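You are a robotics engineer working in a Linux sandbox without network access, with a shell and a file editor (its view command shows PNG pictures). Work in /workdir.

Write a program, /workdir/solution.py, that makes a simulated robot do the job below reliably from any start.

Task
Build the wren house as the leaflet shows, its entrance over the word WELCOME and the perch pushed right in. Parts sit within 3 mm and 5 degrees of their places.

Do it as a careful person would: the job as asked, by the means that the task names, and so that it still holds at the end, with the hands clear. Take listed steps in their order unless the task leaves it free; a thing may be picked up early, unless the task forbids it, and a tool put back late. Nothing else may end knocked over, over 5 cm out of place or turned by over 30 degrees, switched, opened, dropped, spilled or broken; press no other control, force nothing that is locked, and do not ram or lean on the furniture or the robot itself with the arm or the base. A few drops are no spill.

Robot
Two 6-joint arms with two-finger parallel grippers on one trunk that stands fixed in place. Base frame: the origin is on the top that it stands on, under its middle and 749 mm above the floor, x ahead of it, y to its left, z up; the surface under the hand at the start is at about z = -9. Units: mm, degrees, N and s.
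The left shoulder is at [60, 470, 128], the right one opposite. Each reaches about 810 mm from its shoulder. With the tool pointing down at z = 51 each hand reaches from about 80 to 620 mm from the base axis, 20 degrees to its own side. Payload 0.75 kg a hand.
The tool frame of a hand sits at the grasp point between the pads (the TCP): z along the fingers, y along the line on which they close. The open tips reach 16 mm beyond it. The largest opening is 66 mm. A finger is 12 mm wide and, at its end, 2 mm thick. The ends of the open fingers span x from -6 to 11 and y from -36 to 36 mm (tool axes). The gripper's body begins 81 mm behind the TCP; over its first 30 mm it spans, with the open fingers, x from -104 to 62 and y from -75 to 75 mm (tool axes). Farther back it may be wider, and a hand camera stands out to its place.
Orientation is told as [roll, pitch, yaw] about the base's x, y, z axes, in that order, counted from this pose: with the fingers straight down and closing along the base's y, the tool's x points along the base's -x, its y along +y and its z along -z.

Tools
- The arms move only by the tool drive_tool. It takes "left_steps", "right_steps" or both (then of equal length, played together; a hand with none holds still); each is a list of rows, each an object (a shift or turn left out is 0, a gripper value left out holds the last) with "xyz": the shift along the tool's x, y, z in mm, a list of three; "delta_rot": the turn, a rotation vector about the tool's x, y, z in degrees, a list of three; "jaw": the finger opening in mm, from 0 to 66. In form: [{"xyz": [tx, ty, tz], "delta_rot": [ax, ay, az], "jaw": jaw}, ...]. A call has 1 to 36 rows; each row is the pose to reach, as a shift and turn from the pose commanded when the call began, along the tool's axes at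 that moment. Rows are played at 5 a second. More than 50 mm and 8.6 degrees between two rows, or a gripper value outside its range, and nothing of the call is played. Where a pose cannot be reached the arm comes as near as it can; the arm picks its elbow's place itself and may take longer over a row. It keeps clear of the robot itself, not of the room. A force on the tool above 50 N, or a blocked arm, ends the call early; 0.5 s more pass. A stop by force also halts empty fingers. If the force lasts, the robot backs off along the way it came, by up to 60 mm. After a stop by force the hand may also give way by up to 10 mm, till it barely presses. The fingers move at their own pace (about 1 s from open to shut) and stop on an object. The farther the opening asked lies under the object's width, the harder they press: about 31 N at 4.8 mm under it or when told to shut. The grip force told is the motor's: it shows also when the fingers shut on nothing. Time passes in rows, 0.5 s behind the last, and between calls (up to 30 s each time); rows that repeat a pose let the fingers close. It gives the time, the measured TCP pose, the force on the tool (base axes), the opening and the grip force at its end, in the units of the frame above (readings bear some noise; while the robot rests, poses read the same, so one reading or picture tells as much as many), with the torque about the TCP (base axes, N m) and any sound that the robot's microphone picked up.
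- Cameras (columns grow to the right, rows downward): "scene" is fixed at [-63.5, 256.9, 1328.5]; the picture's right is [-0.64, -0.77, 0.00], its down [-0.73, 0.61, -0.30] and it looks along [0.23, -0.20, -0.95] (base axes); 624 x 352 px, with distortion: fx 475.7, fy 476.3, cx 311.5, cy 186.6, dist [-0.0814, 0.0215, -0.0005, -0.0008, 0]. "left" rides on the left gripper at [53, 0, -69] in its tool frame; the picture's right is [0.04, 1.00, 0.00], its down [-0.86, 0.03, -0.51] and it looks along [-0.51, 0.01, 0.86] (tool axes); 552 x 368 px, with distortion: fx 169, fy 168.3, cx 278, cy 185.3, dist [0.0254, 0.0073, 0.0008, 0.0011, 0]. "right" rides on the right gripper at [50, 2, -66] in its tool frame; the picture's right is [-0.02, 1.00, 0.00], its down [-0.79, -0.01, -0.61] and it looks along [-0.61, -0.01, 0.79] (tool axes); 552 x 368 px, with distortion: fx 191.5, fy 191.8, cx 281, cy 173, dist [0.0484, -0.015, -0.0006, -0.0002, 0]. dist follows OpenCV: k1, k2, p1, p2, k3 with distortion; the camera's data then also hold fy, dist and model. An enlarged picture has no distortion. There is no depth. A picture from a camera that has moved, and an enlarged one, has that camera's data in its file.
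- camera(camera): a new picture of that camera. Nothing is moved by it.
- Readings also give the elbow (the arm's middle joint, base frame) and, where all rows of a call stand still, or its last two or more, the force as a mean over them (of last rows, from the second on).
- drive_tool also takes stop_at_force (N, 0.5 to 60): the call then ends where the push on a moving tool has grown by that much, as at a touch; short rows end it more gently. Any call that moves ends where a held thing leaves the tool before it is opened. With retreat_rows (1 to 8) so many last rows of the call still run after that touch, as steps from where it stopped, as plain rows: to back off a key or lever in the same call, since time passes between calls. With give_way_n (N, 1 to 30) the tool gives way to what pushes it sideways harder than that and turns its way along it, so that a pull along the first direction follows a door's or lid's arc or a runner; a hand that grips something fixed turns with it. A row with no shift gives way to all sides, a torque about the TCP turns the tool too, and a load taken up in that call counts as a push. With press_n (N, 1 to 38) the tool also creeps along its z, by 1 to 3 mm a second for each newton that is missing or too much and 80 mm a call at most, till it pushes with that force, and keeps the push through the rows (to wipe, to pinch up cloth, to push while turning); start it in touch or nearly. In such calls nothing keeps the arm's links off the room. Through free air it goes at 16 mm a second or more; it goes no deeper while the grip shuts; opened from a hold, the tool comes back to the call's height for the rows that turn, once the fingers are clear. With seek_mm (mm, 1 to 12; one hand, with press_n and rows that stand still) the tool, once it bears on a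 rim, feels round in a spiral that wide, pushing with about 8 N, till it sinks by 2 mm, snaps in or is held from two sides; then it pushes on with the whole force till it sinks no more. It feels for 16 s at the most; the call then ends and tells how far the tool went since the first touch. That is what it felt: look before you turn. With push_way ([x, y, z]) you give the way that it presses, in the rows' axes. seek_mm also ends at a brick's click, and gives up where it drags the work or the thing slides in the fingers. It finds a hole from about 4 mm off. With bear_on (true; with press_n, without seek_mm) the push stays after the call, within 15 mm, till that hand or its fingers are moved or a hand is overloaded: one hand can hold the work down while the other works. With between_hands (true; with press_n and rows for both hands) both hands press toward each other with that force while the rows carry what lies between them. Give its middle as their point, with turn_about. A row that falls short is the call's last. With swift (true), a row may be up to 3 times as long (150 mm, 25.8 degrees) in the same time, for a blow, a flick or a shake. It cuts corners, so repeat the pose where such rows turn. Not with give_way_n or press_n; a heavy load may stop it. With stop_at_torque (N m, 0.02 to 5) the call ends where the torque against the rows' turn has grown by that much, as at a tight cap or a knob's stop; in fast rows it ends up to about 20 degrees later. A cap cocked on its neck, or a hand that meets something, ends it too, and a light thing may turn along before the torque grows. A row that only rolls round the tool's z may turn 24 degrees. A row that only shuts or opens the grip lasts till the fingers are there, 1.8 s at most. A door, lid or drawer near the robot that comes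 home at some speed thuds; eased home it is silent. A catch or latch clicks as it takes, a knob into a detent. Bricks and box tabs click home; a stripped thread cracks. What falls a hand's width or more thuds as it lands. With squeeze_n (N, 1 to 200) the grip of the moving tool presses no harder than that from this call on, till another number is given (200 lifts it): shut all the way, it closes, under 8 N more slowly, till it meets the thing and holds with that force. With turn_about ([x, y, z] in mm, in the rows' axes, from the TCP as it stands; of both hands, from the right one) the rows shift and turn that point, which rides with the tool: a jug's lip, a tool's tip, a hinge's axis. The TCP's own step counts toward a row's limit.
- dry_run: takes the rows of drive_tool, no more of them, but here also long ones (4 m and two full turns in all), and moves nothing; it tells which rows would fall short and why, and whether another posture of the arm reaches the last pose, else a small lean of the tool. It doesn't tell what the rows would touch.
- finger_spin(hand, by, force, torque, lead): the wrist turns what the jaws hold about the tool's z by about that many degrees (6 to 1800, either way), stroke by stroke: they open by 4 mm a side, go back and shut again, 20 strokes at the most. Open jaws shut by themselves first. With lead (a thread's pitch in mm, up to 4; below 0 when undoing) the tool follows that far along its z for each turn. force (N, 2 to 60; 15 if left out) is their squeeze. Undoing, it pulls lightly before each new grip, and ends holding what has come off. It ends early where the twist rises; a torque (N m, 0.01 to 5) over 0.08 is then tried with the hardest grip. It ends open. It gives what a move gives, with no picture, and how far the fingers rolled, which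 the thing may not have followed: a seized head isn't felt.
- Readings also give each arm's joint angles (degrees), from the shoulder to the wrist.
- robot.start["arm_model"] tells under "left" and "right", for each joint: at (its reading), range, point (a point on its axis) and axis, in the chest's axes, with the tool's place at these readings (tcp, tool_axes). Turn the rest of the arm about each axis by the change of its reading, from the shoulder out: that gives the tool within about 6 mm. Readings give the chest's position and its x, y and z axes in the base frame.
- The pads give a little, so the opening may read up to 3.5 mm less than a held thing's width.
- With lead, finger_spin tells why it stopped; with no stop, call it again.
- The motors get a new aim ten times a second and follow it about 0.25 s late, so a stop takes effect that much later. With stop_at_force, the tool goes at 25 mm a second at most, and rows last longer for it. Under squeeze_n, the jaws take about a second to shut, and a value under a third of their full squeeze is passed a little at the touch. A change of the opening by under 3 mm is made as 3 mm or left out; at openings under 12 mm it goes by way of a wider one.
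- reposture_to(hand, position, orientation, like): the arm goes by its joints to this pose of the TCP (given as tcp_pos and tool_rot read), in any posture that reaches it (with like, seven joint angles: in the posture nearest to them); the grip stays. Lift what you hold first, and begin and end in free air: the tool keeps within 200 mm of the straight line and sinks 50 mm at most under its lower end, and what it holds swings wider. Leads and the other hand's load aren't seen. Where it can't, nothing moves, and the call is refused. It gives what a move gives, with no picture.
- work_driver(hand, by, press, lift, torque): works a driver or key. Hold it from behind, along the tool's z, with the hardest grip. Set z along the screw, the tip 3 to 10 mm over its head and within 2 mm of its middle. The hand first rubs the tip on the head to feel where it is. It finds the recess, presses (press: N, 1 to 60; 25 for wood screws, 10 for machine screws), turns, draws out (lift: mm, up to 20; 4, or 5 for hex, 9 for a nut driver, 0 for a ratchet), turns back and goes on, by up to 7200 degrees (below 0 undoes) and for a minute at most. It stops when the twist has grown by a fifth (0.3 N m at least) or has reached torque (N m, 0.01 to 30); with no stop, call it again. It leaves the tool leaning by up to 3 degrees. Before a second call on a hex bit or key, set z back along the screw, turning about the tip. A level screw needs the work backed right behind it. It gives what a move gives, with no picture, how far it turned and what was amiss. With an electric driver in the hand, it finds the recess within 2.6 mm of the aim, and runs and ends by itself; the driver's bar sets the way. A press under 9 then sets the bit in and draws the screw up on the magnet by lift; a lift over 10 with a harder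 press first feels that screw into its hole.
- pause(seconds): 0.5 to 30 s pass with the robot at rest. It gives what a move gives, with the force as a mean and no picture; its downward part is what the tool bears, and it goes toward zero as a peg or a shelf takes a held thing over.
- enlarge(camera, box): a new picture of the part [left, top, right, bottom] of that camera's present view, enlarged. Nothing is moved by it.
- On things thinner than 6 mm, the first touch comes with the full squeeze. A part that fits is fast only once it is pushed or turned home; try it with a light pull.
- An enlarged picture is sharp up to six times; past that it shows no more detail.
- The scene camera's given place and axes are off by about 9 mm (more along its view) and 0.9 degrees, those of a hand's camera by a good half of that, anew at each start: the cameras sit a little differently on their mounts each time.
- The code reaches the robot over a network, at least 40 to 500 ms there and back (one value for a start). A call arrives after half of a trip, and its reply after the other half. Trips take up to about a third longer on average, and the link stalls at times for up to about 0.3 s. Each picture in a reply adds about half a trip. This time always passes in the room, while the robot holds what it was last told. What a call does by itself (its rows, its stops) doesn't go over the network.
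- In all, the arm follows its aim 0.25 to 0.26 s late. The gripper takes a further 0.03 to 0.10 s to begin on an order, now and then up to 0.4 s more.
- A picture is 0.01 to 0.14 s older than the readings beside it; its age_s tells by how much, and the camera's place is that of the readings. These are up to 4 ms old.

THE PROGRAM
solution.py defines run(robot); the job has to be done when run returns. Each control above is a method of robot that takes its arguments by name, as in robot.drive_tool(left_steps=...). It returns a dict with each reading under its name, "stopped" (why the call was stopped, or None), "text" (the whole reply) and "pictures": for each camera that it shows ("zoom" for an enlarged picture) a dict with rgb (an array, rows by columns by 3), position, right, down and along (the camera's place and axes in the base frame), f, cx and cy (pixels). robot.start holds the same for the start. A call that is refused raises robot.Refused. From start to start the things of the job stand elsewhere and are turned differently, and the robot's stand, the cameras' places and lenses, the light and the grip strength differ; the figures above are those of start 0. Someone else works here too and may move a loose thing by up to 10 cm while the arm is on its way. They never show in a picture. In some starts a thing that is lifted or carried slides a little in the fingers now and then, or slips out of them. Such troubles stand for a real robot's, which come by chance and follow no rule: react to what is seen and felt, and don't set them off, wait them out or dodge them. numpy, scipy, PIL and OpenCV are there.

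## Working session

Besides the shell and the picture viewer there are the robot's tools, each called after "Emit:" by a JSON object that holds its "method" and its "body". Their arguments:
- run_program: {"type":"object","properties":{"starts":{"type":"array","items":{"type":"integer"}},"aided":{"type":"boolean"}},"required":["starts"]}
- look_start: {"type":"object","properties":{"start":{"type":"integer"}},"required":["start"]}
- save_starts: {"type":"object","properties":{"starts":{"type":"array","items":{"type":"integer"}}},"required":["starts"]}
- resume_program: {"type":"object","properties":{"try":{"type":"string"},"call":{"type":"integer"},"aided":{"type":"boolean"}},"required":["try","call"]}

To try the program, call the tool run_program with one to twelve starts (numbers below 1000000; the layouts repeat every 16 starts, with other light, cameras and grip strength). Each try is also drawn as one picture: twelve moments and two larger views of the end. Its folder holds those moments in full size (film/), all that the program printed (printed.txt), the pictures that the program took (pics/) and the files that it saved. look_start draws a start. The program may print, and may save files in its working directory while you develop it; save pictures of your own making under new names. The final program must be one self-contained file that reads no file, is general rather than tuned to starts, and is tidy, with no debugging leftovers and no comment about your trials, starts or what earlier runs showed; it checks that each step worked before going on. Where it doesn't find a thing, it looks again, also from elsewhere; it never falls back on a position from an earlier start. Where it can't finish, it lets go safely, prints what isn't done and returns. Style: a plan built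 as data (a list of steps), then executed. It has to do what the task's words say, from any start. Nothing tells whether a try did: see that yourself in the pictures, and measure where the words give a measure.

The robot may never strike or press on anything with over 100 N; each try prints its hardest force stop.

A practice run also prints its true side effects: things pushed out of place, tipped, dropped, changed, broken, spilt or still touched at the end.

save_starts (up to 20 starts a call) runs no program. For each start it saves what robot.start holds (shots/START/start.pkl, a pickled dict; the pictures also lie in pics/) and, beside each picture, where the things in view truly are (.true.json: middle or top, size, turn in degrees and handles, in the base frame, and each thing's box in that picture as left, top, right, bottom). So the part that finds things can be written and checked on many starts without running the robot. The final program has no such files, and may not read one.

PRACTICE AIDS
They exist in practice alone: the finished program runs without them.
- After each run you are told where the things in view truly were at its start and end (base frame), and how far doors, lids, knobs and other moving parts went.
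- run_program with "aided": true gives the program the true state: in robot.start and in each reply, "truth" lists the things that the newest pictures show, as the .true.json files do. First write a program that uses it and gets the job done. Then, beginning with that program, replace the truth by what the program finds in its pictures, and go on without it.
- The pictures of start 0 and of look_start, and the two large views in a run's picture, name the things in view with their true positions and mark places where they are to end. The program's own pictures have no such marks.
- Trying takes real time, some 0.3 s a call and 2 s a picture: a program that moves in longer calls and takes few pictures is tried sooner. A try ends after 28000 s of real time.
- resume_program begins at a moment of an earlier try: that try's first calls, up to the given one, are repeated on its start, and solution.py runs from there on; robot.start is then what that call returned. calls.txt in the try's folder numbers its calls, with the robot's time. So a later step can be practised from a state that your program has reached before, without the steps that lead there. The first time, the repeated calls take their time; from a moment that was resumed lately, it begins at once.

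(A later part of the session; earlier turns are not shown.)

```bash
cd /workdir && cat src/c_arm.py src/g_plan.py
```

```text
# ---------------------------------------------------------------- arms

class Trouble(Exception):
    """A step did not go as it should."""


def hand_pose(position, roll_pitch_yaw):
    return pose(position, Rotation.from_euler("xyz", roll_pitch_yaw, degrees=True).as_matrix() @ np.diag([-1., 1., -1.]))


class Arm:
    """One arm as its motors tell it: kinematics, the last readings, and moves that allow for joint friction."""

    LOW = np.array([-170., -95., 24., -165., 14., -170.])
    HIGH = np.array([170., 66., 165., 165., 121., 170.])
    UPPER, FORE, TOOL = np.array([59.55, 0., 300.]), 300., 199.7
    WEIGHTS = [(1, 8.8, (30, 0, 200)), (2, 7.8, (0, 0, 170)), (5, 9.8, (0, 0, 80))]      # link, newtons, where
    SAG = np.array([0.12, 0.12, 0.112, 0.65, 0.4, 0.6])         # degrees that a joint yields for each N m
    SLACK = np.array([0.16, 0.25, 0.15, 0.12, 0.12, 0.18])      # a joint sticks till its aim is this far off,
    DRAG = np.array([0., 0.064, 0.075, 0.2, 0.35, 0.])          # and this much farther for each N m

    def __init__(self, robot, side):
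        self.robot, self.side = robot, side
        self.sign = 1 if side == "left" else -1
        self.shoulder = np.array([60., 470. * self.sign, 128.])
        self.read(robot.start)
        self.aim = self.q
        self.told_mount = inv(self.fk(self.q)) @ Picture(robot.start["pictures"][side]).frame

    def links(self, q):
        """The frames behind each of the six joints, and the tool's."""
        frames = [pose(self.shoulder, rot(z=q[0]))]
        for step in (turn(y=q[1]), pose(self.UPPER, rot(y=q[2])), pose((0, 0, self.FORE), rot(z=q[3])),
                     turn(y=q[4]), turn(z=q[5]), shift(z=self.TOOL)):
            frames.append(frames[-1] @ step)
        return frames

    def fk(self, q):
        return self.links(q)[-1]

    def jacobian(self, q, point):
        """Shift of a point on the tool, and the tool's turn, for one degree at each joint."""
        frames = self.links(q)[:6]
        axes = np.array([T[:3, k] for T, k in zip(frames, (2, 1, 1, 2, 1, 2))])
        return np.c_[np.radians(np.cross(axes, point - np.array(frames)[:, :3, 3])), axes].T

    def ik(self, T):
        wrist = T[:3, 3] - self.TOOL * T[:3, 2] - self.shoulder
        upper, lean = np.linalg.norm(self.UPPER), np.arctan2(self.UPPER[0], self.UPPER[2])
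        bend = np.arccos(np.clip((wrist @ wrist - upper ** 2 - self.FORE ** 2) / (2 * upper * self.FORE), -1, 1))
        rise = np.arctan2(np.hypot(*wrist[:2]), wrist[2])
        rise -= np.arctan2(self.FORE * np.sin(bend), upper + self.FORE * np.cos(bend))
        q = np.degrees([np.arctan2(wrist[1], wrist[0]), rise - lean, bend + lean])
        M = (rot(z=q[0]) @ rot(y=q[1] + q[2])).T @ T[:3, :3]
        return np.r_[q, np.degrees([np.arctan2(M[1, 2], M[0, 2]), np.arccos(np.clip(M[2, 2], -1, 1)),
                                    np.arctan2(M[2, 1], -M[2, 0])])]

    def lead(self, q, way=0., push=(0, 0, 0)):
        """The aim at which joints that move this way (-1, 1, or 0 for at rest) stand at q and push with a force."""
        frames, load = self.links(q), np.zeros(6)
        for link, force, where in [(link, (0, 0, weight), where) for link, weight, where in self.WEIGHTS] + [(6, push, FINGERTIP)]:
            load[:link + 1] += np.degrees(force @ self.jacobian(q, apply(frames[link], where))[:3, :link + 1]) / 1000
        return q + self.SAG * load + way * (self.SLACK + self.DRAG * abs(load))

    def room(self, q):
        """Degrees left to the nearest joint limit."""
        return min((q - self.LOW).min(), (self.HIGH - q).min())

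    def read(self, reply):
        self.q = self.ik(hand_pose(reply[self.side + "_tcp_pos"], reply[self.side + "_tool_rot"]))
        self.width, self.posture = reply[self.side + "_gripper_width"], list(reply[self.side + "_joint angles"])
        if reply.get("stopped"):
            self.aim = self.lead(self.q)
            raise Trouble(f"the {self.side} arm stopped: {reply['stopped']}")

    def play(self, aims, jaw=None):
        """Plays joint aims, one a row."""
        for first in range(0, len(aims), 36):
            back, batch = inv(self.fk(self.aim)), aims[first:first + 36]
            rows = [dict(xyz=T[:3, 3].tolist(), delta_rot=rotvec(T).tolist()) for T in (back @ self.fk(q) for q in batch)]
            if jaw is not None:
                rows[0]["jaw"] = float(np.clip(jaw, 0, 66))
            reply = self.robot.drive_tool(**{self.side + "_steps": rows})
            self.aim = batch[-1]
            self.read(reply)

    def hop(self, T):
        """Aims at a pose nearby outright, which lands more exactly than rows do."""
        if self.room(self.ik(T)) < -5:
            raise Trouble(f"a place is out of the {self.side} hand's reach")
        angles = Rotation.from_matrix(T[:3, :3] @ np.diag([-1., 1., -1.])).as_euler("xyz", degrees=True)
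        try:
            reply = self.robot.reposture_to(hand=self.side, position=T[:3, 3].tolist(), orientation=angles.tolist(), like=self.posture)
        except self.robot.Refused:
            self.play(self.ramp([self.aim, self.ik(T)], 5))
        else:
            self.aim = self.ik(T)
            self.read(reply)

    def ramp(self, stops, stride):
        """Joint aims through the stops that begin and end gently, with at most stride mm between two."""
        fine = np.vstack([np.linspace(a, b, 12, endpoint=False) for a, b in zip(stops, stops[1:])] + [stops[-1]])
        frames = [self.fk(q) for q in fine]
        steps = np.array([apart(A, B) for A, B in zip(frames, frames[1:])]) / (stride, min(7.5, stride / 3))
        way = np.r_[0, np.cumsum(steps.max(1) + 1e-9)]
        n = int(way[-1]) + 3
        paces = np.minimum(np.minimum((np.arange(n) + 1) / 2, (n - np.arange(n)) / 3.5), 1)
        return list(np.transpose([np.interp(np.cumsum(paces) / paces.sum() * way[-1], way, joint) for joint in fine.T]))

    def glide(self, path, stride):
        """Goes through joint positions, aiming past each by what the friction holds back."""
        stops = [self.aim]
        for before, q in zip([self.q] + list(path), path):
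            stops += [self.lead(end, np.clip((q - before) / 0.1, -1, 1)) for end in (before, q)]
        self.play(self.ramp(stops, stride))

    def lean(self, q, force, way=0.):
        """Stands at q and pushes from there with a force."""
        self.play(self.ramp([self.aim, self.lead(q, way, force)], 4))

    def relax(self):
        self.play(list(np.linspace(self.aim, self.lead(self.q), 3)[1:]))

    def grip(self, jaw):
        self.play([self.aim] * (3 + int(abs(jaw - self.width) / 12)), jaw)


# ---------------------------------------------------------------- getting about

TRUNK = Shape(METAL, [np.vstack([ring(radius, z, 8) for z in (-20, top)]) for radius, top in ((60, 100), (35, 650))]).done()
LEAFLET = Shape(WHITE, [[(x, y, z) for x, z in ((0, 0), (125, 270), (200, 0)) for y in (-230, 230)]]).done()
RACK_HEIGHT = 22.
UP = np.array([0., 0., 1.])


def least_gap(movers, obstacles, limit):
    gap = limit
    for a, b in product(movers, obstacles):
        if np.linalg.norm(a.middle - b.middle) < a.radius + b.radius + gap:
            gap = min(gap, a.gaps(b.outward(b.shape.skin), limit).min(), b.gaps(a.outward(a.shape.skin), limit).min())
    return gap


class Pilot:
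    """Moves one hand about without touching anything, and takes its pictures."""

    MARGIN = 14.

    def __init__(self, world, hand):
        self.world, self.hand, self.arm = world, hand, hand.arm
        self.view = Picture(world.robot.start["pictures"][self.arm.side])

    def load(self):
        return [part for part in self.world.parts if part.bearer is self.hand]

    def obstacles(self, but=(), other_arm=True):
        other = self.world.other(self.hand)
        solids = [part.solid() for part in self.world.parts if part.bearer is not self.hand and part not in but]
        return solids + self.world.fixtures + (other.solids(other.arm.q, other.arm.width) if other_arm else [])

    def clearance(self, q, obstacles):
        tool = self.hand.pose(q)
        movers = self.hand.solids(q, self.arm.width) + [Solid(p.shape, tool @ p.local(), self.world.scale()) for p in self.load()]
        lowest = min(solid.outward(solid.shape.hull)[:, 2].min() for solid in movers)
        return min(least_gap(movers, obstacles, self.MARGIN), lowest - self.world.table - RACK_HEIGHT)

    def length(self, a, b):
        return np.linalg.norm((a - b) * (9, 9, 7, 5, 5, 2.5))

    def route(self, goal):
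        """Joint positions through which the hand gets to the goal with room to spare."""
        start, obstacles, random = self.arm.q, self.obstacles(), np.random.default_rng(0)
        ends = [(q, self.clearance(q, obstacles) - 1) for q in (start, goal)]

        def free(q, margin):
            return self.clearance(q, obstacles) >= min([margin] + [gap + margin * self.length(q, end) / 110 for end, gap in ends])

        def aside(q, offset):
            return np.clip(self.arm.ik(moved(self.arm.fk(q), offset)), self.arm.LOW + 1, self.arm.HIGH - 1)

        paths = [[start, goal]]
        for up, down in product((15, 35, 60, 90, 130, 180), repeat=2):
            paths.append([start, aside(start, (0, 0, up)), aside(goal, (0, 0, down)), goal])
        for _ in range(300):
            a, b = (aside(q, (0, 0, random.uniform(10, 150))) for q in (start, goal))
            via = aside(a + (b - a) * random.uniform(0, 1, 2).repeat((5, 1)), random.normal((0, 0, 30), 70))
            paths.append([start, a, via, b, goal])
        paths.sort(key=lambda p: sum(map(self.length, p, p[1:])) + 40 * len(p))
        for margin, path in product((self.MARGIN, 6, 2), paths):
            stops = np.vstack([np.linspace(a, b, int(self.length(a, b) / 14) + 2) for a, b in zip(path, path[1:])])
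            if all(free(q, margin) for q in random.permutation(stops)):
                return path[1:]
        raise Trouble(f"the {self.arm.side} hand finds no free way")

    def joints(self, T):
        q = self.hand.joints_for(T)
        if self.arm.room(q) < -3:
            raise Trouble(f"a place is out of the {self.arm.side} hand's reach")
        return q

    def headroom(self, T):
        """The lowest place straight over T that has room to spare, or T itself if there is no way up."""
        obstacles, gaps = self.obstacles(), []
        for up in range(0, 181, 10):
            q = self.hand.joints_for(moved(T, UP * up))
            gaps.append(self.clearance(q, obstacles))
            if up and (self.arm.room(q) < 1 or gaps[-1] < min(gaps[0] - 1, 2)):
                break
            if gaps[-1] >= self.MARGIN:
                return moved(T, UP * up)
        return T

    def travel(self, T, stride=40.):
        self.slide(self.headroom(self.hand.pose()), 14)
        over = self.headroom(T)
        self.arm.glide(self.route(self.joints(over)), stride)
        self.arm.hop(self.arm.fk(self.arm.aim))
        if over[2, 3] > T[2, 3]:
            self.slide(T)

    def slide(self, T, stride=10.):
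        """Goes to T in a straight line."""
        here = self.hand.pose()
        legs = int(np.ceil((sum(apart(here, T)) - 0.3) / 25))
        if legs:
            self.arm.glide([self.joints(nudge(here, delta(here, T) * (k + 1) / legs)) for k in range(legs)], stride)

    def approach(self, T, point, back, tolerance, side=(1, 0, 0)):
        """Backs off and comes up to T, always the same way, till a point on the tool stops within the tolerance."""
        arm, at = self.arm, pose(point)
        goal, swing = arm.fk(self.joints(T)) @ at, unit(np.cross(UP, T[:3, 3] - arm.shoulder))
        away = 17 * back + swing * np.sign(swing @ (back + 0.2 * np.array(side))) * max(7 - 17 * abs(swing @ back), 0)
        weights = np.kron(np.eye(2), frame_along(back, 0).T) / np.c_[[1, 1, 3, 1.8, 1.8, 0.8]] / tolerance
        for done in range(9):
            miss = delta(arm.fk(arm.q) @ at, goal)
            off, turned = np.linalg.norm((weights @ miss).reshape(2, 3), axis=1) / (1 + 0.08 * done)
            if max(off, turned) < 1:
                break
            aim = nudge(arm.fk(arm.aim) @ at, miss * np.repeat((0.75 if off < 2 else 1, turned > 1), 3)) @ inv(at)
            arm.hop(moved(aim, away))
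            arm.hop(aim)

    def advance(self, T, point, way, tries=2):
        """Shifts the tool, without turning it, till a point on it has come as far along a way as it would at T."""
        arm, goal = self.arm, apply(self.arm.fk(self.joints(T)), point)
        for _ in range(tries):
            miss = goal - apply(arm.fk(arm.q), point)
            if miss @ way > 0.9:
                arm.hop(moved(arm.fk(arm.aim), miss))

    def press(self, T, axes, stir):
        """Goes for T although something may be in the way, then stirs by that many mm across the axes' z."""
        self.slide(T, 5)
        if stir:
            aim, angles = self.arm.fk(self.arm.aim), np.linspace(0, 4 * np.pi, 17)[1:]
            offsets = np.c_[np.cos(angles), np.sin(angles)] * np.minimum(1, 2 * np.sin(angles / 4))[:, None] @ axes[:, :2].T
            self.arm.play([self.arm.ik(moved(aim, (stir + 1.2) * offset)) for offset in offsets])

    def viewpoint(self, target, direction, distance, roll):
        """The tool pose at which the camera sees the target along a direction, clear of the fingers."""
        sight = self.hand.lens()[:3, :3] @ unit((0, -0.32, 1))
        R = frame_along(direction, roll) @ frame_along(sight, 0).T
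        return pose(target - distance * unit(direction) - R @ self.hand.lens()[:3, 3], R)

    def picture(self, points=None, box=None):
        """A new picture, enlarged to a box or to the points of interest if there are any."""
        side, size = self.arm.side, self.view.size
        if points is not None:
            uv = np.clip(self.view.project(apply(inv(self.hand.camera()), points)), 0, size)
            half = size / 2 * np.clip(((np.ptp(uv, axis=0) + 24) / size).max(), 0.2, 0.75)
            centre = np.clip((uv.min(0) + uv.max(0)) / 2, half, size - half)
            box = np.r_[centre - half, centre + half]
        if box is None:
            data = self.world.robot.camera(camera=side)["pictures"][side]
        else:
            data = self.world.robot.enlarge(camera=side, box=[int(edge) for edge in box])["pictures"]["zoom"]
        picture = Picture(data, self.hand, self.world.other(self.hand))
        self.arm.q = picture.q
        return picture
```

```bash
cd /workdir && cat src/e_world.py
```

```text
# ---------------------------------------------------------------- what is where

def twists(origin, axes=np.eye(3)):
    """The motion (about the base origin) of a mm along and a degree about each of three axes through a point."""
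    spin = np.radians(axes)
    return np.block([[axes, np.cross(origin, spin.T).T], [np.zeros((3, 3)), spin]])


class Belief:
    """A Kalman filter over everything that isn't known exactly."""

    def __init__(self):
        self.mean, self.cov = np.zeros(0), np.zeros((0, 0))

    def add(self, sigmas):
        slots = len(self.mean) + np.arange(len(sigmas))
        self.mean, self.cov = np.pad(self.mean, (0, len(sigmas))), np.pad(self.cov, (0, len(sigmas)))
        self.loosen(slots, sigmas)
        return slots

    def loosen(self, slots, sigmas, keep=1.):
        self.mean[slots] *= keep
        self.cov[slots] *= keep
        self.cov[:, slots] *= keep
        spread = np.diag(sigmas) if np.ndim(sigmas) == 1 else sigmas
        self.cov[np.ix_(slots, slots)] += spread @ spread.T

    def columns(self, slots, block):
        full = np.zeros((len(block), len(self.mean)))
        full[:, slots] = block
        return full

    def posterior(self, H):
        cov = np.linalg.solve(np.eye(len(H)) + self.cov @ H, self.cov)
        return (cov + cov.T) / 2

    def step(self, prior, H, g):
        """One Gauss-Newton step on normal equations that were set up at the present mean."""
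        self.mean = prior + self.posterior(H) @ (g + H @ (self.mean - prior))


class Hand:
    """Where an arm's tool and camera truly are: the readings, corrected by what the pictures have shown."""

    PLAY = np.array([0.6, 0.6, 0.6, 0.15, 0.15, 0.15])

    def __init__(self, belief, arm):
        self.belief, self.arm = belief, arm
        self.base = belief.add([3., 3., 3., 0.3, 0.3, 0.3])
        self.joints = belief.add([0.4, 0.6, 0.8, 3.5, 3.5, 3.5])
        self.play = belief.add(self.PLAY)
        self.mount = belief.add([3.5, 3.5, 4., 0.4, 0.4, 0.4])
        self.seen_at, self.cast = arm.q, np.zeros(2)

    def stand(self):
        return nudge(pose(self.arm.shoulder), self.belief.mean[self.base]) @ pose(-self.arm.shoulder)

    def links(self, q):
        stand = self.stand()
        return [stand @ T for T in self.arm.links(q + self.belief.mean[self.joints])]

    def pose(self, q=None):
        return nudge(self.links(self.arm.q if q is None else q)[-1], self.belief.mean[self.play])

    def joints_for(self, T):
        play = self.belief.mean[self.play]
        return self.arm.ik(inv(self.stand()) @ nudge(T, -play)) - self.belief.mean[self.joints]

    def motions(self, q=None):
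        links = self.links(self.arm.q if q is None else q)
        joints = [twists(T[:3, 3], T[:3, :3])[:, k] for T, k in zip(links, (5, 4, 4, 5, 4, 5))]
        block = np.c_[twists(self.arm.shoulder), np.transpose(joints), twists(links[-1][:3, 3])]
        return self.belief.columns(np.r_[self.base, self.joints, self.play], block)

    def lens(self):
        return nudge(self.arm.told_mount, self.belief.mean[self.mount])

    def camera(self, q=None):
        return self.pose(q) @ self.lens()

    def camera_motions(self, q):
        return self.motions(q) + self.belief.columns(self.mount, twists(self.camera(q)[:3, 3], self.pose(q)[:3, :3]))

    def fingers(self, q, width):
        return [Solid(shape, self.pose(q) @ shift(y=side * width / 2)) for side, shape in FINGERS.items()]

    def solids(self, q, width):
        return self.fingers(q, width) + [Solid(PALM, self.pose(q)), Solid(FOREARM, self.links(q)[2])]

    def arrive(self, q):
        """What the correction leaves unexplained changes with the posture."""
        mm, degrees = apart(self.arm.fk(self.seen_at), self.arm.fk(q))
        way = (mm + 2 * degrees) / 120.
        keep = np.exp(-way ** 2 - 0.3 * way)
        self.belief.loosen(self.play, self.PLAY * np.sqrt(1 - keep ** 2), keep)
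        self.seen_at = q


class Solid:
    """A shape at a place."""

    def __init__(self, shape, T, scale=1.):
        self.shape, self.T, self.scale = shape, T, scale
        self.middle, self.radius = self.outward(shape.middle), shape.radius * scale

    def outward(self, points):
        return apply(self.T, points * self.scale)

    def inward(self, points):
        return apply(inv(self.T), points) / self.scale

    def hides(self, eye, points):
        eye = self.inward(eye)
        rays = self.inward(points) - eye
        lengths = np.linalg.norm(rays, axis=1)
        rays, towards = unit(rays), self.shape.middle - eye
        near = np.flatnonzero(towards @ towards - (rays @ towards) ** 2 < self.shape.radius ** 2)
        hidden = np.zeros(len(points), bool)
        if len(near):
            planes, starts = self.shape.planes, self.shape.starts
            slopes = rays[near] @ planes[:, :3].T + 1e-12
            cuts = -(planes[:, :3] @ eye + planes[:, 3] + 0.03) / slopes
            enter = np.maximum.reduceat(np.where(slopes < 0, cuts, 0), starts, 1)
            leave = np.minimum.reduceat(np.where(slopes > 0, cuts, 1e9), starts, 1)
            hidden[near] = ((enter < leave) & (enter < lengths[near, None] - 0.2)).any(1)
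        return hidden

    def gaps(self, points, limit):
        """At least how far each point is from the solid, up to the limit."""
        local, gaps = self.inward(points), np.full(len(points), float(limit))
        near = (abs(local - self.shape.middle) < self.shape.half + limit).all(1)
        if near.any():
            heights = local[near] @ self.shape.planes[:, :3].T + self.shape.planes[:, 3]
            gaps[near] = np.minimum(np.maximum.reduceat(heights, self.shape.starts, 1).min(1) * self.scale, limit)
        return gaps

    def overlaps(self, other):
        return any((a.gaps(b.outward(b.shape.core), 1) < 0).mean() > 0.15 for a, b in ((self, other), (other, self)))


RESTING = np.array([4., 4., 4., 0.3, 0.3, 3.])          # how well a part is known that has just been spotted
NUDGED = np.array([1., 1., 0.05, 0.02, 0.02, 0.6])      # how a thing on the work top may have moved
GRIPPED = np.array([1.5, 0.7, 1.5, 1.5, 3., 1.5])       # how well a part's place in the fingers is known
SEATED = np.array([0.3, 0.3, 0.3, 0.3, 0.3, 0.3])       # the play of a part in its seat


class Part:
    """A part of the kit. Its bearer is a hand, the house's floor, or None for the work top."""

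    def __init__(self, world, kind):
        self.world, self.belief, self.kind = world, world.belief, kind
        self.slots = self.belief.add(np.ones(6))
        self.put(None, pose(), np.ones(6))

    @property
    def shape(self):
        return SHAPES[self.kind]

    def put(self, bearer, T, sigmas, pivot=None):
        """Believes the part at T, give or take sigmas along and about the pivot's axes; both in the bearer's frame."""
        self.bearer, self.shown = bearer, 0.85
        self.pivot = pose(T[:3, 3]) if pivot is None else pivot
        self.rest = inv(self.pivot) @ T
        self.belief.loosen(self.slots, sigmas, 0.)

    def loosen(self, sigmas):
        self.belief.loosen(self.slots, sigmas)

    def local(self):
        return self.pivot @ nudge(pose(), self.belief.mean[self.slots]) @ self.rest

    def pose(self):
        return self.bearer.pose() @ self.local() if self.bearer else self.local()

    def motions(self):
        T = (self.bearer.pose() if self.bearer else pose()) @ self.pivot @ pose(self.belief.mean[self.slots[:3]])
        own = self.belief.columns(self.slots, twists(T[:3, 3], T[:3, :3]))
        return own + self.bearer.motions() if self.bearer else own

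    def between_rails(self):
        racked = self.kind in WALLS and self.bearer is None and self.local()[2, 2] > 0.9
        return racked & (self.shape.points[:, 2] < RAIL_HEIGHT)

    def solid(self):
        return Solid(self.shape, self.pose(), self.world.scale())


class Outline:
    """The edges of a part that a picture ought to show, and the edges that it does show near them."""

    SPACING, MOST = 5., 260
    QUIRKS = np.array([0.08, 0.08, 0.08, 0.06, 0.06, 0.06, 0.15, 0.5])     # errors that all its points share

    def __init__(self, picture, part, screens):
        self.picture, self.part = picture, part
        shape, solid, camera = part.shape, part.solid(), picture.camera()
        M = inv(camera) @ solid.T
        view = unit(solid.inward(camera[:3, 3]) - shape.points)
        a, b = (view * shape.n1).sum(1), (view * shape.n2).sum(1)
        keep = np.flatnonzero(((a * b < 0) | shape.sharp & (np.minimum(a, b) > 0.08)) & ~part.between_rails())
        seen = apply(M, shape.points[keep] * solid.scale)
        along = picture.project(seen + shape.STEP * shape.tangents[keep] @ M[:3, :3].T) - picture.project(seen)
        length = np.linalg.norm(along, axis=1) * picture.shows(seen, 5)
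        chosen = shape.rank[keep] < length / max(self.SPACING, length.sum() / self.MOST)
        keep, seen, along = keep[chosen], seen[chosen], along[chosen]
        for screen in screens:
            chosen = ~screen.hides(camera[:3, 3], apply(camera, seen))
            keep, seen, along = keep[chosen], seen[chosen], along[chosen]
        self.points, self.paints, self.rim = shape.points[keep], shape.paints[keep], (a * b)[keep] < 0
        self.uv, self.along = picture.project(seen), unit(along)
        self.across = self.along[:, ::-1] * (-1, 1)
        out = shape.n1[keep] + shape.n2[keep]
        self.across *= np.where(((picture.project(seen + 0.2 * out @ M[:3, :3].T) - self.uv) * self.across).sum(1) < 0, -1, 1)[:, None]
        side = unit(np.cross(view[keep], shape.tangents[keep]))
        lean = (side * out).sum(1)
        bevel = shape.bevel * (self.paints == shape.paint)
        self.points = self.points - side * (bevel * np.where(self.rim, lean - np.sign(lean), 0.3 * lean))[:, None]
        self.trust = np.where(self.rim, 1., 1 / (1 + 2 * bevel))

    def __len__(self):
        return len(self.points)

    def linearize(self):
        """How far each point has moved across its edge, and how that changes with the part's motion, size and bulge."""
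        picture, solid, camera = self.picture, self.part.solid(), self.picture.camera()
        places = solid.outward(self.points)
        seen = apply(inv(camera), places)
        uv = picture.project(seen)
        slope = np.stack([((picture.project(seen + 0.01 * axis) - uv) * self.across).sum(1) * 100 for axis in camera[:3, :3]], 1)
        centre = places.mean(0)
        self.drift = ((uv - self.uv) * self.across).sum(1)
        self.J = np.c_[slope, np.radians(np.cross(places - centre, slope)),
                       (slope * (places - solid.T[:3, 3])).sum(1) / 100, self.rim]
        motions = self.part.motions() - picture.hand.camera_motions(picture.q)
        self.chain = np.vstack([np.linalg.solve(twists(centre), motions), self.part.belief.columns(self.part.world.size, [[1.], [0.]])])

    def search(self, reach):
        """Finds the steps in colour within reach (pixels) of each point."""
        picture, self.reach = self.picture, reach
        offsets = np.arange(-reach - 4, reach + 5)
        line = self.uv[:, None] + offsets[None, :, None] * self.across[:, None]
        strips = [picture.sample(picture.smooth, line + k * self.along[:, None]) for k in (-2.2, -0.7, 0.7, 2.2)]
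        colour, sideways = sum(strips) / 4, (strips[3] - strips[0])[:, 4:-4] / 2.2
        rise = np.linalg.norm(colour[:, 4:-2] - colour[:, 2:-4], axis=-1)
        before, here, after = rise[:, :-2], rise[:, 1:-1], rise[:, 2:]
        self.offsets = offsets[4:-4] + np.clip(0.5 * (before - after) / np.minimum(before - 2 * here + after, -1e-6), -0.5, 0.5)
        clear = (here - np.linalg.norm(sideways, axis=-1) - 1.) / (colour[:, 4:-4].mean(-1) + 40)
        inner, outer = (picture.likeness(c, self.paints[:, None]) for c in (colour[:, 1:-7], colour[:, 7:-1]))
        fitting = np.where(self.rim[:, None], inner * (1 - 0.5 * outer), 0.6 * np.maximum(inner, outer))
        self.evidence = ((here > before) & (here >= after)) * np.clip(clear / 0.1, 0, 1) * (0.25 + 0.75 * fitting)

    def match(self, tolerance):
        """The miss to the likeliest edge at each point, and that edge's weight."""
        miss = self.offsets - self.drift[:, None]
        weight = self.evidence / (1 + (miss / tolerance) ** 2) ** 2
        best = weight.argmax(1)[:, None]
        return np.take_along_axis(miss, best, 1)[:, 0], np.take_along_axis(weight, best, 1)[:, 0]

    def equations(self, tolerance, slack):
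        miss, weight = self.match(tolerance)
        weighed = self.J.T * weight * self.trust / (0.5 * tolerance) ** 2
        H, g = weighed @ self.J, weighed @ miss
        doubt = np.linalg.inv(np.eye(8) + H * (self.QUIRKS + np.pad(slack, (0, 2))) ** 2)
        return self.chain.T @ doubt @ H @ self.chain, self.chain.T @ doubt @ g

    def hits(self, tolerance=1.5):
        return (((abs(self.offsets - self.drift[:, None]) < tolerance) * self.evidence).max(1) / 0.5).clip(0, 1)


class World:
    """The hands and the parts, kept in step with the pictures."""

    def __init__(self, robot):
        self.robot, self.belief = robot, Belief()
        self.left, self.right = self.hands = [Hand(self.belief, Arm(robot, side)) for side in ("left", "right")]
        self.size = self.belief.add([5.])
        self.parts, self.probe, self.table = [], Part(self, "pot"), -5.
        self.fixtures = [Solid(TRUNK, pose())]

    def scale(self):
        return 1 + self.belief.mean[self.size[0]] / 100

    def other(self, hand):
        return self.right if hand is self.left else self.left

    def outlines(self, pictures, parts):
        solids, outlines = [part.solid() for part in dict.fromkeys(self.parts + parts)], []
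        for picture in pictures:
            screens = picture.hand.fingers(picture.q, picture.width) + solids
            screens += self.other(picture.hand).solids(*picture.other_arm)
            outlines += [Outline(picture, part, screens) for part in parts if picture.may_show(part.solid())]
        outlines = [outline for outline in outlines if len(outline) >= 6]
        for outline in outlines:
            outline.linearize()
        return outlines

    def spread(self, outline, cov):
        """By how many pixels the outline may be off."""
        return np.sqrt(np.percentile(((outline.J @ (outline.chain @ cov @ outline.chain.T)) * outline.J).sum(1), 90) + 1e-9)

    def align(self, pictures, part):
        """Searches the whole range in which a part (with all it bears) may lie for the place where its edges show."""
        belief, random = self.belief, np.random.default_rng(0)
        family = [part] + [p for p in self.parts if p.bearer is part]
        slots = np.r_[part.slots, self.size]
        root = np.linalg.cholesky(belief.cov[np.ix_(slots, slots)] + 1e-6 * np.eye(7))
        start = belief.mean[slots].copy()
        for width in (1.3, 0.4):
            outlines = self.outlines(pictures, family)
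            if not outlines:
                return
            J = np.vstack([o.J @ o.chain[:, slots] for o in outlines]) @ root
            reach = int(np.clip(2.5 * width * np.percentile(np.linalg.norm(J, axis=1), 90), 5, 70))
            for outline in outlines:
                outline.search(reach)
            evidence = np.pad(np.vstack([o.evidence for o in outlines]), ((0, 0), (20, 20))).astype(np.float32)
            stride = 1 + len(J) // 600
            J, evidence = J[::stride], evidence[::stride]
            gone = np.linalg.solve(root, belief.mean[slots] - start)
            best = np.zeros((1, 7))
            for blur in np.geomspace(max(reach / 7, 1.5), 1., 8):
                jitter = width * 7 * blur / reach * (1 if len(best) == 1 else 0.3)
                guesses = np.vstack([best, best[random.integers(len(best), size=700)] + random.normal(0, jitter, (700, 7))])
                soft = np.max([np.roll(evidence, k, 1) * np.exp(-0.5 * (k / blur) ** 2) for k in range(-int(2 * blur), int(2 * blur) + 1)], 0)
                columns = np.clip(np.rint(J @ guesses.T) + reach + 20, 0, soft.shape[1] - 1).astype(int)
                scores = np.take_along_axis(soft, columns, 1).sum(0) - 0.002 * len(J) * ((guesses + gone) ** 2).sum(1)
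                best = guesses[np.argsort(-scores)[:25]]
            belief.mean[slots] += root @ best[0]

    def see(self, pictures, loose=(), parts=None):
        """Fits the belief to pictures; tells for each part, with all it bears, which share of the edges shows."""
        belief = self.belief
        for picture in pictures:
            picture.hand.arrive(picture.q)
        roaming = any(abs(picture.q - picture.hand.seen_at).max() > 1 for picture in pictures)
        prior = belief.mean.copy()
        for part in loose:
            self.align(pictures, part)
        cov = belief.cov.copy()
        for part in loose:
            cov[part.slots] = cov[:, part.slots] = 0
        for last in (False, True):
            outlines = self.outlines(pictures, self.parts if parts is None else parts)
            spreads = [1.5 if last else np.clip(1.5 * self.spread(o, cov), 2.5, 10) for o in outlines]
            for outline, spread in zip(outlines, spreads):
                outline.search(int(2 * (spread + roaming) + 1))
            for progress in (0., 1.) if last else (0., 0.3, 0.6, 0.9):
                H, g = np.zeros_like(cov), np.zeros_like(prior)
                for outline, spread in zip(outlines, spreads):
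                    more = outline.equations(spread ** (1 - progress) * 1.2 ** progress + roaming, Hand.PLAY * roaming)
                    H, g = H + more[0], g + more[1]
                belief.step(prior, H, g)
                for outline in outlines:
                    outline.linearize()
        belief.cov = belief.posterior(H)
        hits = defaultdict(list)
        for outline in outlines:
            for owner in (outline.part, outline.part.bearer):
                hits[owner].extend(outline.hits())
        return defaultdict(float, {part: sum(found) / (len(found) + 5) for part, found in hits.items()})

    def track(self, pictures, doubts):
        """Follows parts that may have moved so many times as far as usual, and farther if they then show less well."""
        belief, tries = self.belief, []
        for picture in pictures:
            picture.hand.arrive(picture.q)
        mean, cov, poor = belief.mean, belief.cov, []
        for wide in (0, 3, 8):
            belief.mean, belief.cov = mean.copy(), cov.copy()
            for part, doubt in doubts.items():
                more = wide * (part in poor)
                part.loosen(GRIPPED * (doubt + more) if part.bearer else NUDGED * (doubt + more) + 0.6 * bool(more))
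                for rider in self.parts:
                    if rider.bearer is part:
                        rider.loosen(SEATED / 4 * (doubt + min(more, 3)) * (1, 1, 1, 1 + 2 * (rider.kind in GABLES), 1, 1))
            shown = self.see(pictures, list(doubts))
            tries.append((sum(shown[part] for part in doubts) - 0.03 * np.sqrt(wide), belief.mean, belief.cov, shown))
            poor += [part for part in doubts if shown[part] < part.shown - 0.12]
            if all(shown[part] >= part.shown - 0.12 for part in poor):
                break
        _, belief.mean, belief.cov, shown = max(tries, key=lambda result: result[0])
        for part in doubts:
            part.shown = max((part.shown + shown[part]) / 2, 0.7)
        return shown
```

```bash
cd /workdir && cat src/a_geom.py src/b_parts.py; cat dev/hook.py; cat s.sh l.sh v.sh dev/ed.py
```

```text
from collections import Counter, defaultdict, namedtuple
from contextlib import suppress
from dataclasses import dataclass
from itertools import combinations, product

import cv2
import numpy as np
from scipy.spatial import ConvexHull, cKDTree
from scipy.spatial.distance import cdist
from scipy.spatial.transform import Rotation


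# ---------------------------------------------------------------- poses

def unit(v):
    v = np.asarray(v, float)
    return v / np.maximum(np.linalg.norm(v, axis=-1, keepdims=True), 1e-12)


def rot(x=0., y=0., z=0.):
    """Rotation matrix of a rotation vector in degrees."""
    return cv2.Rodrigues(np.radians([float(x), float(y), float(z)]))[0]


def rotvec(R):
    return Rotation.from_matrix(R[:3, :3]).as_rotvec(degrees=True)


def pose(p=(0, 0, 0), R=None):
    T = np.eye(4)
    T[:3, 3] = p
    if R is not None:
        T[:3, :3] = R
    return T


def shift(x=0., y=0., z=0.):
    return pose((x, y, z))


def turn(x=0., y=0., z=0.):
    return pose(R=rot(x, y, z))


def inv(T):
    return pose(-T[:3, :3].T @ T[:3, 3], T[:3, :3].T)


def apply(T, points):
    return np.asarray(points, float) @ T[:3, :3].T + T[:3, 3]


def nudge(T, d):
    """T shifted by d[:3] and turned about its own origin by d[3:], both in outer axes."""
    return pose(T[:3, 3] + d[:3], rot(*d[3:]) @ T[:3, :3])


def delta(A, B):
    """The nudge that takes A to B."""
    return np.r_[B[:3, 3] - A[:3, 3], rotvec(B[:3, :3] @ A[:3, :3].T)]


def apart(A, B):
    d = delta(A, B)
    return np.linalg.norm(d[:3]), np.linalg.norm(d[3:])


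def moved(T, v):
    return pose(T[:3, 3] + v, T[:3, :3])


def frame_along(direction, roll):
    """A rotation whose z is the direction; at no roll its y is as near the base's y as can be."""
    z = unit(direction)
    x = unit(np.cross((0.001, 1, 0), z))
    return np.c_[x, np.cross(z, x), z] @ rot(z=roll)


def heading(T):
    return np.degrees(np.arctan2(T[1, 0], T[0, 0]))


def wrap(degrees):
    return (degrees + 180.) % 360. - 180.


# ---------------------------------------------------------------- shapes

def box(x0, x1, y0, y1, z0, z1):
    return np.array([(x, y, z) for x in (x0, x1) for y in (y0, y1) for z in (z0, z1)], float)


def ring(radius, z, sides):
    a = np.arange(sides) * 2 * np.pi / sides
    return np.c_[radius * np.cos(a), radius * np.sin(a), np.full(sides, z)]


def face_planes(points):
    equations = ConvexHull(points).equations
    return equations[np.unique(np.round(equations, 4) + 0., axis=0, return_index=True)[1]]


class Shape:
    """A solid made of convex pieces, with points sampled along all edges that can show in a picture."""

    STEP = 0.5

    def __init__(self, paint, pieces=(), bevel=0.):
        self.paint, self.bevel = paint, bevel
        self.pieces = [(np.asarray(p, float), face_planes(p), paint) for p in pieces]
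        self.rows = []
        for points, _, _ in self.pieces:
            self.add_piece_edges(points)

    def contains(self, points):
        return np.any([(points @ planes[:, :3].T + planes[:, 3]).max(-1) < 0 for _, planes, _ in self.pieces], 0)

    def add_edge(self, points, tangent, n1, n2, sharp, paint):
        rank = (np.arange(len(points)) * 0.6180339887 + 0.37 * len(self.rows)) % 1
        columns = [np.broadcast_to(c, points.shape) for c in (points, tangent, n1, n2)]
        self.rows.append(np.c_[np.hstack(columns), np.full(len(points), sharp), np.full(len(points), paint), rank])

    def line(self, a, b):
        n = max(1, int(np.linalg.norm(b - a) / self.STEP))
        return a + np.outer((np.arange(n) + 0.5) / n, b - a)

    def add_piece_edges(self, points):
        hull = ConvexHull(points)
        for i, neighbours in enumerate(hull.neighbors):
            for k, j in enumerate(neighbours):
                n1, n2 = hull.equations[i, :3], hull.equations[j, :3]
                if j > i and n1 @ n2 < 0.999:
                    a, b = points[np.delete(hull.simplices[i], k)]
                    along, out = self.line(a, b), unit(n1 + n2)
                    beside = [along + 0.01 * n - 0.05 * unit(out - n * (out @ n)) for n in (n1, n2)]
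                    free = ~self.contains(beside[0]) & ~self.contains(beside[1])
                    self.add_edge(along[free], unit(b - a), n1, n2, n1 @ n2 < 0.8, self.paint)

    def add_circle(self, T, radius, z, n1, n2, paint, sharp=True):
        """A round edge about T's z between two faces whose normals are given as (radial, axial)."""
        out = ring(1., 0., max(12, int(2 * np.pi * radius / self.STEP)))
        R, up = T[:3, :3], np.array([0., 0., 1.])
        normals = [(out * n[0] + up * n[1]) @ R.T for n in (n1, n2)]
        self.add_edge(apply(T, out * radius + up * z), np.cross(up, out) @ R.T, *normals, sharp, paint)

    def add_lathe(self, T, profile, paint, rooted=False, sides=36):
        """A turned solid about T's z; profile lists (radius, z) from foot to head."""
        profile = np.array(profile, float)
        steps = unit(np.diff(profile, axis=0))
        normals = [(0., -1.)] + [(s[1], -s[0]) for s in steps] + [(0., 1.)]
        if rooted:
            normals[0] = normals[1]
        for k, (radius, z) in enumerate(profile):
            sharp = np.dot(normals[k], normals[k + 1]) < 0.3 or (rooted and k == 0)
            self.add_circle(T, radius, z, normals[k], normals[k + 1], paint, sharp)
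        for (r0, z0), (r1, z1), n in zip(profile, profile[1:], normals[1:]):
            if z1 > z0:
                points = apply(T, np.vstack([ring(r0, z0, 10), ring(r1, z1, 10)]))
                self.pieces.append((points, face_planes(points), paint))
                for k, (a, b) in enumerate(zip(apply(T, ring(r0, z0, sides)), apply(T, ring(r1, z1, sides)))):
                    n1, n2 = (T[:3, :3] @ rot(z=(k + h) * 360 / sides) @ (n[0], 0, n[1]) for h in (-0.5, 0.5))
                    self.add_edge(self.line(a, b), unit(b - a), n1, n2, False, paint)

    def done(self):
        rows = np.vstack(self.rows)
        self.points, self.tangents, self.n1, self.n2 = (rows[:, k:k + 3] for k in (0, 3, 6, 9))
        self.sharp, self.paints, self.rank = rows[:, 12] > 0, rows[:, 13].astype(int), rows[:, 14]
        corners = np.vstack([p for p, _, _ in self.pieces])
        body = np.vstack([p for p, _, paint in self.pieces if paint == self.paint])
        self.hull = body[ConvexHull(body).vertices]
        self.skin = np.vstack([self.hull, self.points[np.unique(np.floor(self.points / 5), axis=0, return_index=True)[1]]])
        self.planes = np.vstack([planes for _, planes, _ in self.pieces])
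        self.starts = np.cumsum([0] + [len(planes) for _, planes, _ in self.pieces[:-1]])
        self.middle, self.half = (corners.min(0) + corners.max(0)) / 2, np.ptp(corners, axis=0) / 2
        filling = self.middle + self.half * np.random.default_rng(0).uniform(-1, 1, (200, 3))
        self.core = filling[self.contains(filling)]
        self.radius = np.linalg.norm(corners - self.middle, axis=1).max()
        return self


# ---------------------------------------------------------------- the kit, at its nominal size

WOOD, RED, WHITE, GREEN, YELLOW, TABLE, DOWEL, METAL = range(8)
FLOOR_THICKNESS, FLOOR_PEG_HEIGHT, PEG_HEIGHT, PEG_RADIUS = 18., 14., 12., 3.
MIDDLE, HALF_SPAN = 15., 56.6           # the gables stand this far either side of the house's middle
APEX, PITCH = 128., 35.
UPPER_PEG, LOWER_PEG = 31.75, 72.55     # along the slope, from the apex
PERCH_HEIGHT, TENON = 40., 15.
FLOOR_PEGS = [(x, MIDDLE + y) for x in (-30., 30.) for y in (-HALF_SPAN, HALF_SPAN)]


def on_slope(side, distance):
    return shift(z=APEX) @ turn(y=side * PITCH) @ shift(x=side * distance)


def add_peg(shape, T, height=PEG_HEIGHT):
    shape.add_lathe(T, [(PEG_RADIUS, 0), (PEG_RADIUS, height - 1.5), (PEG_RADIUS - 1.2, height)], DOWEL, True, 24)


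def floor_shape():
    """Origin in the middle of the top; WELCOME is on the -y edge, the one farther from the pegs."""
    shape = Shape(WOOD, [box(-80, 80, -90, 90, -FLOOR_THICKNESS, 0)], 2.)
    for x, y in FLOOR_PEGS:
        add_peg(shape, shift(x, y), FLOOR_PEG_HEIGHT)
    return shape.done()


def gable_shape(entrance):
    """Origin in the middle of the foot; the grooves are on the +y face."""
    def strip(x0, x1, back):
        return [(x, y, z) for x in (x0, x1) for y in (-8, back) for z in (0, APEX - abs(x) * np.tan(np.radians(PITCH)))]

    pieces = [box(-7.35, 7.35, -8, 8, 0, 112)]
    for k in (-1, 1):
        pieces += [strip(k * 7.35, k * 48.6, 8), strip(k * 48.6, k * 59.4, 3.1), strip(k * 59.4, k * 66, 8)]
    shape = Shape(RED, pieces)
    for k in (-1, 1):
        for distance in (UPPER_PEG, LOWER_PEG):
            add_peg(shape, on_slope(k, distance))
        if entrance:
            for z, radius in [(78, 14), (PERCH_HEIGHT, 4)] + [(78, 21)] * (k > 0):
                shape.add_circle(shift(z=z) @ turn(x=90 * k), radius, 8, (0, 1), (0, 1), RED)
    return shape.done()


def slat_shape():
    shape = Shape(GREEN, [box(-20, 20, -80, 80, 0, 9)])
    for y in (-HALF_SPAN, HALF_SPAN):
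        shape.add_circle(shift(y=y), 3.6, 9, (0, 1), (0, 1), GREEN)
    return shape.done()


def beam_shape():
    cuts = [-80, -65.4, -47.6, 47.6, 65.4, 80]
    shape = Shape(WHITE, [box(cuts[k], cuts[k + 1], -7, 7, 5 * (k % 2), 30) for k in range(5)])
    add_peg(shape, shift(z=30))
    return shape.done()


def pot_shape():
    shape = Shape(RED)
    shape.add_lathe(pose(), [(12, 0), (9.65, 31), (12, 31), (12, 36)], RED)
    shape.add_circle(pose(), 7, 36, (0, 1), (0, 1), RED)
    return shape.done()


def perch_shape():
    """Origin at the shoulder; the thin end points along +z."""
    shape = Shape(YELLOW)
    shape.add_lathe(pose(), [(5, -42), (6, -41), (6, 0), (4, 0), (4, TENON - 1.5), (3, TENON)], YELLOW)
    return shape.done()


SHAPES = {"floor": floor_shape(), "entrance gable": gable_shape(True), "plain gable": gable_shape(False),
          "board": Shape(WHITE, [box(-52.5, 52.5, -5, 5, 0, 40)], 1.).done(), "slat": slat_shape(),
          "beam": beam_shape(), "pot": pot_shape(), "perch": perch_shape()}
GABLES = ("plain gable", "entrance gable")
WALLS, RAIL_HEIGHT = (*GABLES, "board"), 13.

# The gripper in its tool frame. Finger sections are (z, from x, to x, from y, to y), y counted from the pad.
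FINGERTIP = np.array([2.7, 0., 16.3])
FINGER_SECTIONS = [(16.3, -2., 7.7, 0.2, 1.5), (-32., -14.7, 19.4, 3.6, 20.6), (-60., -22., 26., 4., 24.)]


def finger_shape(side):
    sections = [box(x0, x1, side * y0, side * y1, z, z)[::2] for z, x0, x1, y0, y1 in FINGER_SECTIONS]
    return Shape(METAL, [np.vstack(pair) for pair in zip(sections, sections[1:])]).done()


FINGERS = {side: finger_shape(side) for side in (-1, 1)}
PALM = Shape(METAL, [box(-17, 20, -60, 60, -81, -60), box(-33, 27, -75, 75, -108, -81), box(36, 68, -20, 20, -94, -63),
                     box(-115, -33, -22, 22, -150, -102), box(-35, 35, -35, 35, -225, -108)]).done()
FOREARM = Shape(METAL, [box(-32, 32, -36, 36, -30, 320)]).done()


# ======== development hook ========
import pickle,time,io,os,traceback,sys
cv2.setNumThreads(1)
np.set_printoptions(suppress=True,linewidth=200,precision=1)
class Dev: sees=0;calls=0;t=0;b=None;seat=None;n=0;step=0;log=None;save=True
def note(*a): print(f'{Dev.calls}|{Dev.t:.0f}s',*a,file=Dev.log,flush=True)
class Rec:
    def __init__(s,robot):
        s.r=robot;s.start=robot.start;s.Refused=robot.Refused;s.f=open('rec.pkl','wb');pickle.dump(dict(robot.start),s.f)
    def __getattr__(s,name):
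        def call(**kw):
            try: r=getattr(s.r,name)(**kw)
            except s.Refused as e: note('REFUSED',name,str(e)[:200]);raise
            if name=='reposture_to' and r['t']-Dev.t>4: note('slow hop',r['t']-Dev.t)
            Dev.calls+=1;Dev.t=r.get('t',Dev.t);pickle.dump((name,kw,{k:v for k,v in r.items() if k!='pictures'}),s.f);s.f.flush()
            if r.get('stopped'): note('STOPPED',r['stopped'])
            for l in r['text'].splitlines():
                if 'sound' in l.lower() or 'heard' in l.lower(): note('SOUND',l[:150])
            return r
        return call
def named():
    d={'c'+k:v for k,v in globals().items() if isinstance(v,type) and v.__module__==Builder.__module__}
    d.update({'s'+k:v for k,v in SHAPES.items()},TR=TRUNK,LE=LEAFLET);d.update({'p%d'%k:s.seat for k,s in enumerate(PLAN) if s.seat});return d
def dump(b,f):
    ids={id(v):k for k,v in named().items()};ids[id(Dev.b.world.robot)]='robot'
    p=pickle.Pickler(open(f,'wb'));p.persistent_id=lambda o:ids.get(id(o));p.dump((b,Dev.calls,Dev.n))
def load(f,robot):
    d=named();d['robot']=robot;u=pickle.Unpickler(open(f,'rb'));u.persistent_load=lambda k:d[k];return u.load()
def draw_over(w,pic):
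    im=pic.rgb.copy()
    for o in w.outlines([pic],w.parts):
        o.search(3)
        for u,h in zip(o.uv,o.hits()): cv2.circle(im,tuple(np.round(u*16).astype(int)),9,(0,255,255) if h>.5 else (255,0,255),-1,cv2.LINE_AA,4)
    return cv2.resize(im,(552,372))
def wrap_method(cls,name,after):
    f=getattr(cls,name,None)
    if f is None: return
    def g(*a,**k):
        r=f(*a,**k);after(r,*a,**k);return r
    setattr(cls,name,g)
def after_see(r,w,pictures,loose=(),*a,**k):
    Dev.n+=1;s='W'*(Dev.sees-1)+' '.join(f'{p.kind[:5]}={r.get(p,0):.2f}' for p in loose)
    for p in loose:
        if p.bearer is not None and Dev.seat and p.kind==Dev.seat.kind:
            s+=' lips '+' '.join(map(str,Dev.b.lips(p,Dev.seat)))+' ang '+str(rotvec(inv(Dev.b.goal(Dev.seat))@p.pose()))+' d'+str(w.belief.mean[p.slots])
        else: s+=' @'+str(np.r_[p.pose()[:3,3],heading(p.pose())])
    note('see',Dev.n,' '.join(s.split()).replace('[ ','['))
    if len(pictures)<=2 and Dev.save:
        im=np.hstack([draw_over(w,p) for p in pictures]);cv2.putText(im,str(Dev.n),(4,16),0,.55,(255,255,0),2)
        cv2.imwrite(f'v{Dev.n:03d}.jpg',im[...,::-1],[1,92])
wrap_method(World,'track',after_see)
Picture.__getstate__=lambda s:{**{k:v for k,v in s.__dict__.items() if k not in('smooth','rgb')},'png':cv2.imencode('.png',s.rgb,[cv2.IMWRITE_PNG_COMPRESSION,1])[1]}
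def _set(s,d):
    s.__dict__.update(d);s.rgb=cv2.imdecode(s.__dict__.pop('png'),1);s.smooth=cv2.GaussianBlur(s.rgb.astype(np.float32),(0,0),0.8)
Picture.__setstate__=_set
_see=World.track
def see_saved(w,pictures,*a,**k):
    if Dev.save: dump((Dev.b,pictures,a,k,Dev.seat),f's{Dev.n+1:03d}.pkl')
    Dev.sees=0;return _see(w,pictures,*a,**k)
wrap_method(World,'see',lambda *a:setattr(Dev,'sees',Dev.sees+1))
World.track=see_saved
wrap_method(Builder,'choose',lambda g,b,*a:note('grasp',g.pilot.arm.side,round(g.cost,1),'jaw',round(g.jaw),'tip',apply(g.grip,FINGERTIP),'z',g.grip[:3,2],'q',g.pilot.hand.joints_for(b.goal(Dev.seat)@g.seat_twin@g.grip).round()))
wrap_method(Arm,'grip',lambda r,a,j:j==0 and note('grip',a.width))
wrap_method(Builder,'enter',lambda r,*a:r or note('enter',r))
wrap_method(Builder,'tamp',lambda r,*a:note('tamp'))
wrap_method(Builder,'urge',lambda r,*a:a[-1] and note('urge',a[-1]))
def run(robot):
    Dev.log=open('log.txt','w');robot=Rec(robot);first=0;t0=time.time()
    if RESUME:
        first=RESUME[1];b,Dev.calls,Dev.n=load(f'/workdir/runs/{RESUME[0]}/state{first}.pkl',robot)
    else: b=Builder(robot)
    Dev.b=b
    for k,step in list(enumerate(PLAN))[first:LAST]:
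        Dev.seat=step.seat;dump(b,f'state{k}.pkl');note('STEP',k,step.title,f'real {time.time()-t0:.0f} cpu {time.process_time():.0f}')
        try: e=b.carry_out(step)
        except Exception: note(traceback.format_exc());print(traceback.format_exc()[-600:]);return
        if e: print('FAILED step',k,e);note('FAILED',e);break
    else:
        dump(b,f'state{k+1}.pkl');note('END')
        note('OFF',' '.join('%s %.1f/%.1f'%(p.kind[:3],*apart(p.pose()@pose(p.shape.middle),b.floor.pose()@b.sized(s.place)@pose(p.shape.middle))) for s,p in b.fitted.items()))
    b.withdraw()
def _init(s,*a):
    if Dev.log: note('TROUBLE',*a)
Trouble.__init__=_init
#!/bin/bash
# s.sh run_prefix : compact events per start
for d in /workdir/runs/$1*; do python3 - $d <<'P'
import sys,re
out=[];last=None
for l in open(sys.argv[1]+'/log.txt'):
    w=l.split()
    if len(w)<2: continue
    k=w[1];s=None
    if k=='STEP': s='|'+w[2]
    elif k=='enter': s='X'
    elif k=='tamp': s='T'
    elif k=='urge': s='u'
    elif k=='see' and w[3].startswith('W'): s='w'
    elif k in('TROUBLE','STOPPED','SOUND','REFUSED','slow'): s='['+' '.join(w[1:])[:60].replace('TROUBLE ','')+']'
    elif k=='OFF': s=' OFF '+' '.join(a+b for a,b in zip(w[2::2],w[3::2]) if float(b.split('/')[0])>1.3 or float(b.split('/')[1])>1.5)
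    if s and (s!=last or len(s)==1): out.append(s)
    last=s or last
print(sys.argv[1].split('start')[1]+':',re.sub(r'(\|\d+)+(?=\|)','',''.join(out)))
P
done
#!/bin/bash
# l.sh run from_step [to_step]
sed -n "/STEP $2 /,/STEP ${3:-99} /p" /workdir/runs/$1/log.txt | sed 's/@\[[^]]*\] lips//; s/|[0-9]*s//; s/ see / #/; s/floor=0/F/' | cut -c1-${W:-130}
#!/bin/bash
# v.sh run cols scale n...
r=$1;c=$2;s=$3;shift 3;python3 /workdir/mont.py /workdir/pics/a.png $c $s $(for n in "$@";do printf "/workdir/runs/$r/v%03d.jpg " $n;done)
import glob
def sub(old,new,count=1,files=None):
    hits=[f for f in (files or sorted(glob.glob('/workdir/src/*.py'))) if old in open(f).read()]
    n=sum(open(f).read().count(old) for f in hits)
    assert n==count or (count==0 and n),(n,hits,old[:80])
    for f in hits:
        s=open(f).read();open(f,'w').write(s.replace(old,new))
def between(a,b,new,files=None):
    "replace from a (inclusive) up to b (exclusive)"
    hits=[f for f in (files or sorted(glob.glob('/workdir/src/*.py'))) if a in open(f).read()]
    assert len(hits)==1,(hits,a)
    s=open(hits[0]).read();assert s.count(a)==1,a
    i=s.index(a);j=s.index(b,i+len(a)) if b else len(s)
    open(hits[0],'w').write(s[:i]+new+s[j:])
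HOOK=['/workdir/dev/hook.py']
```

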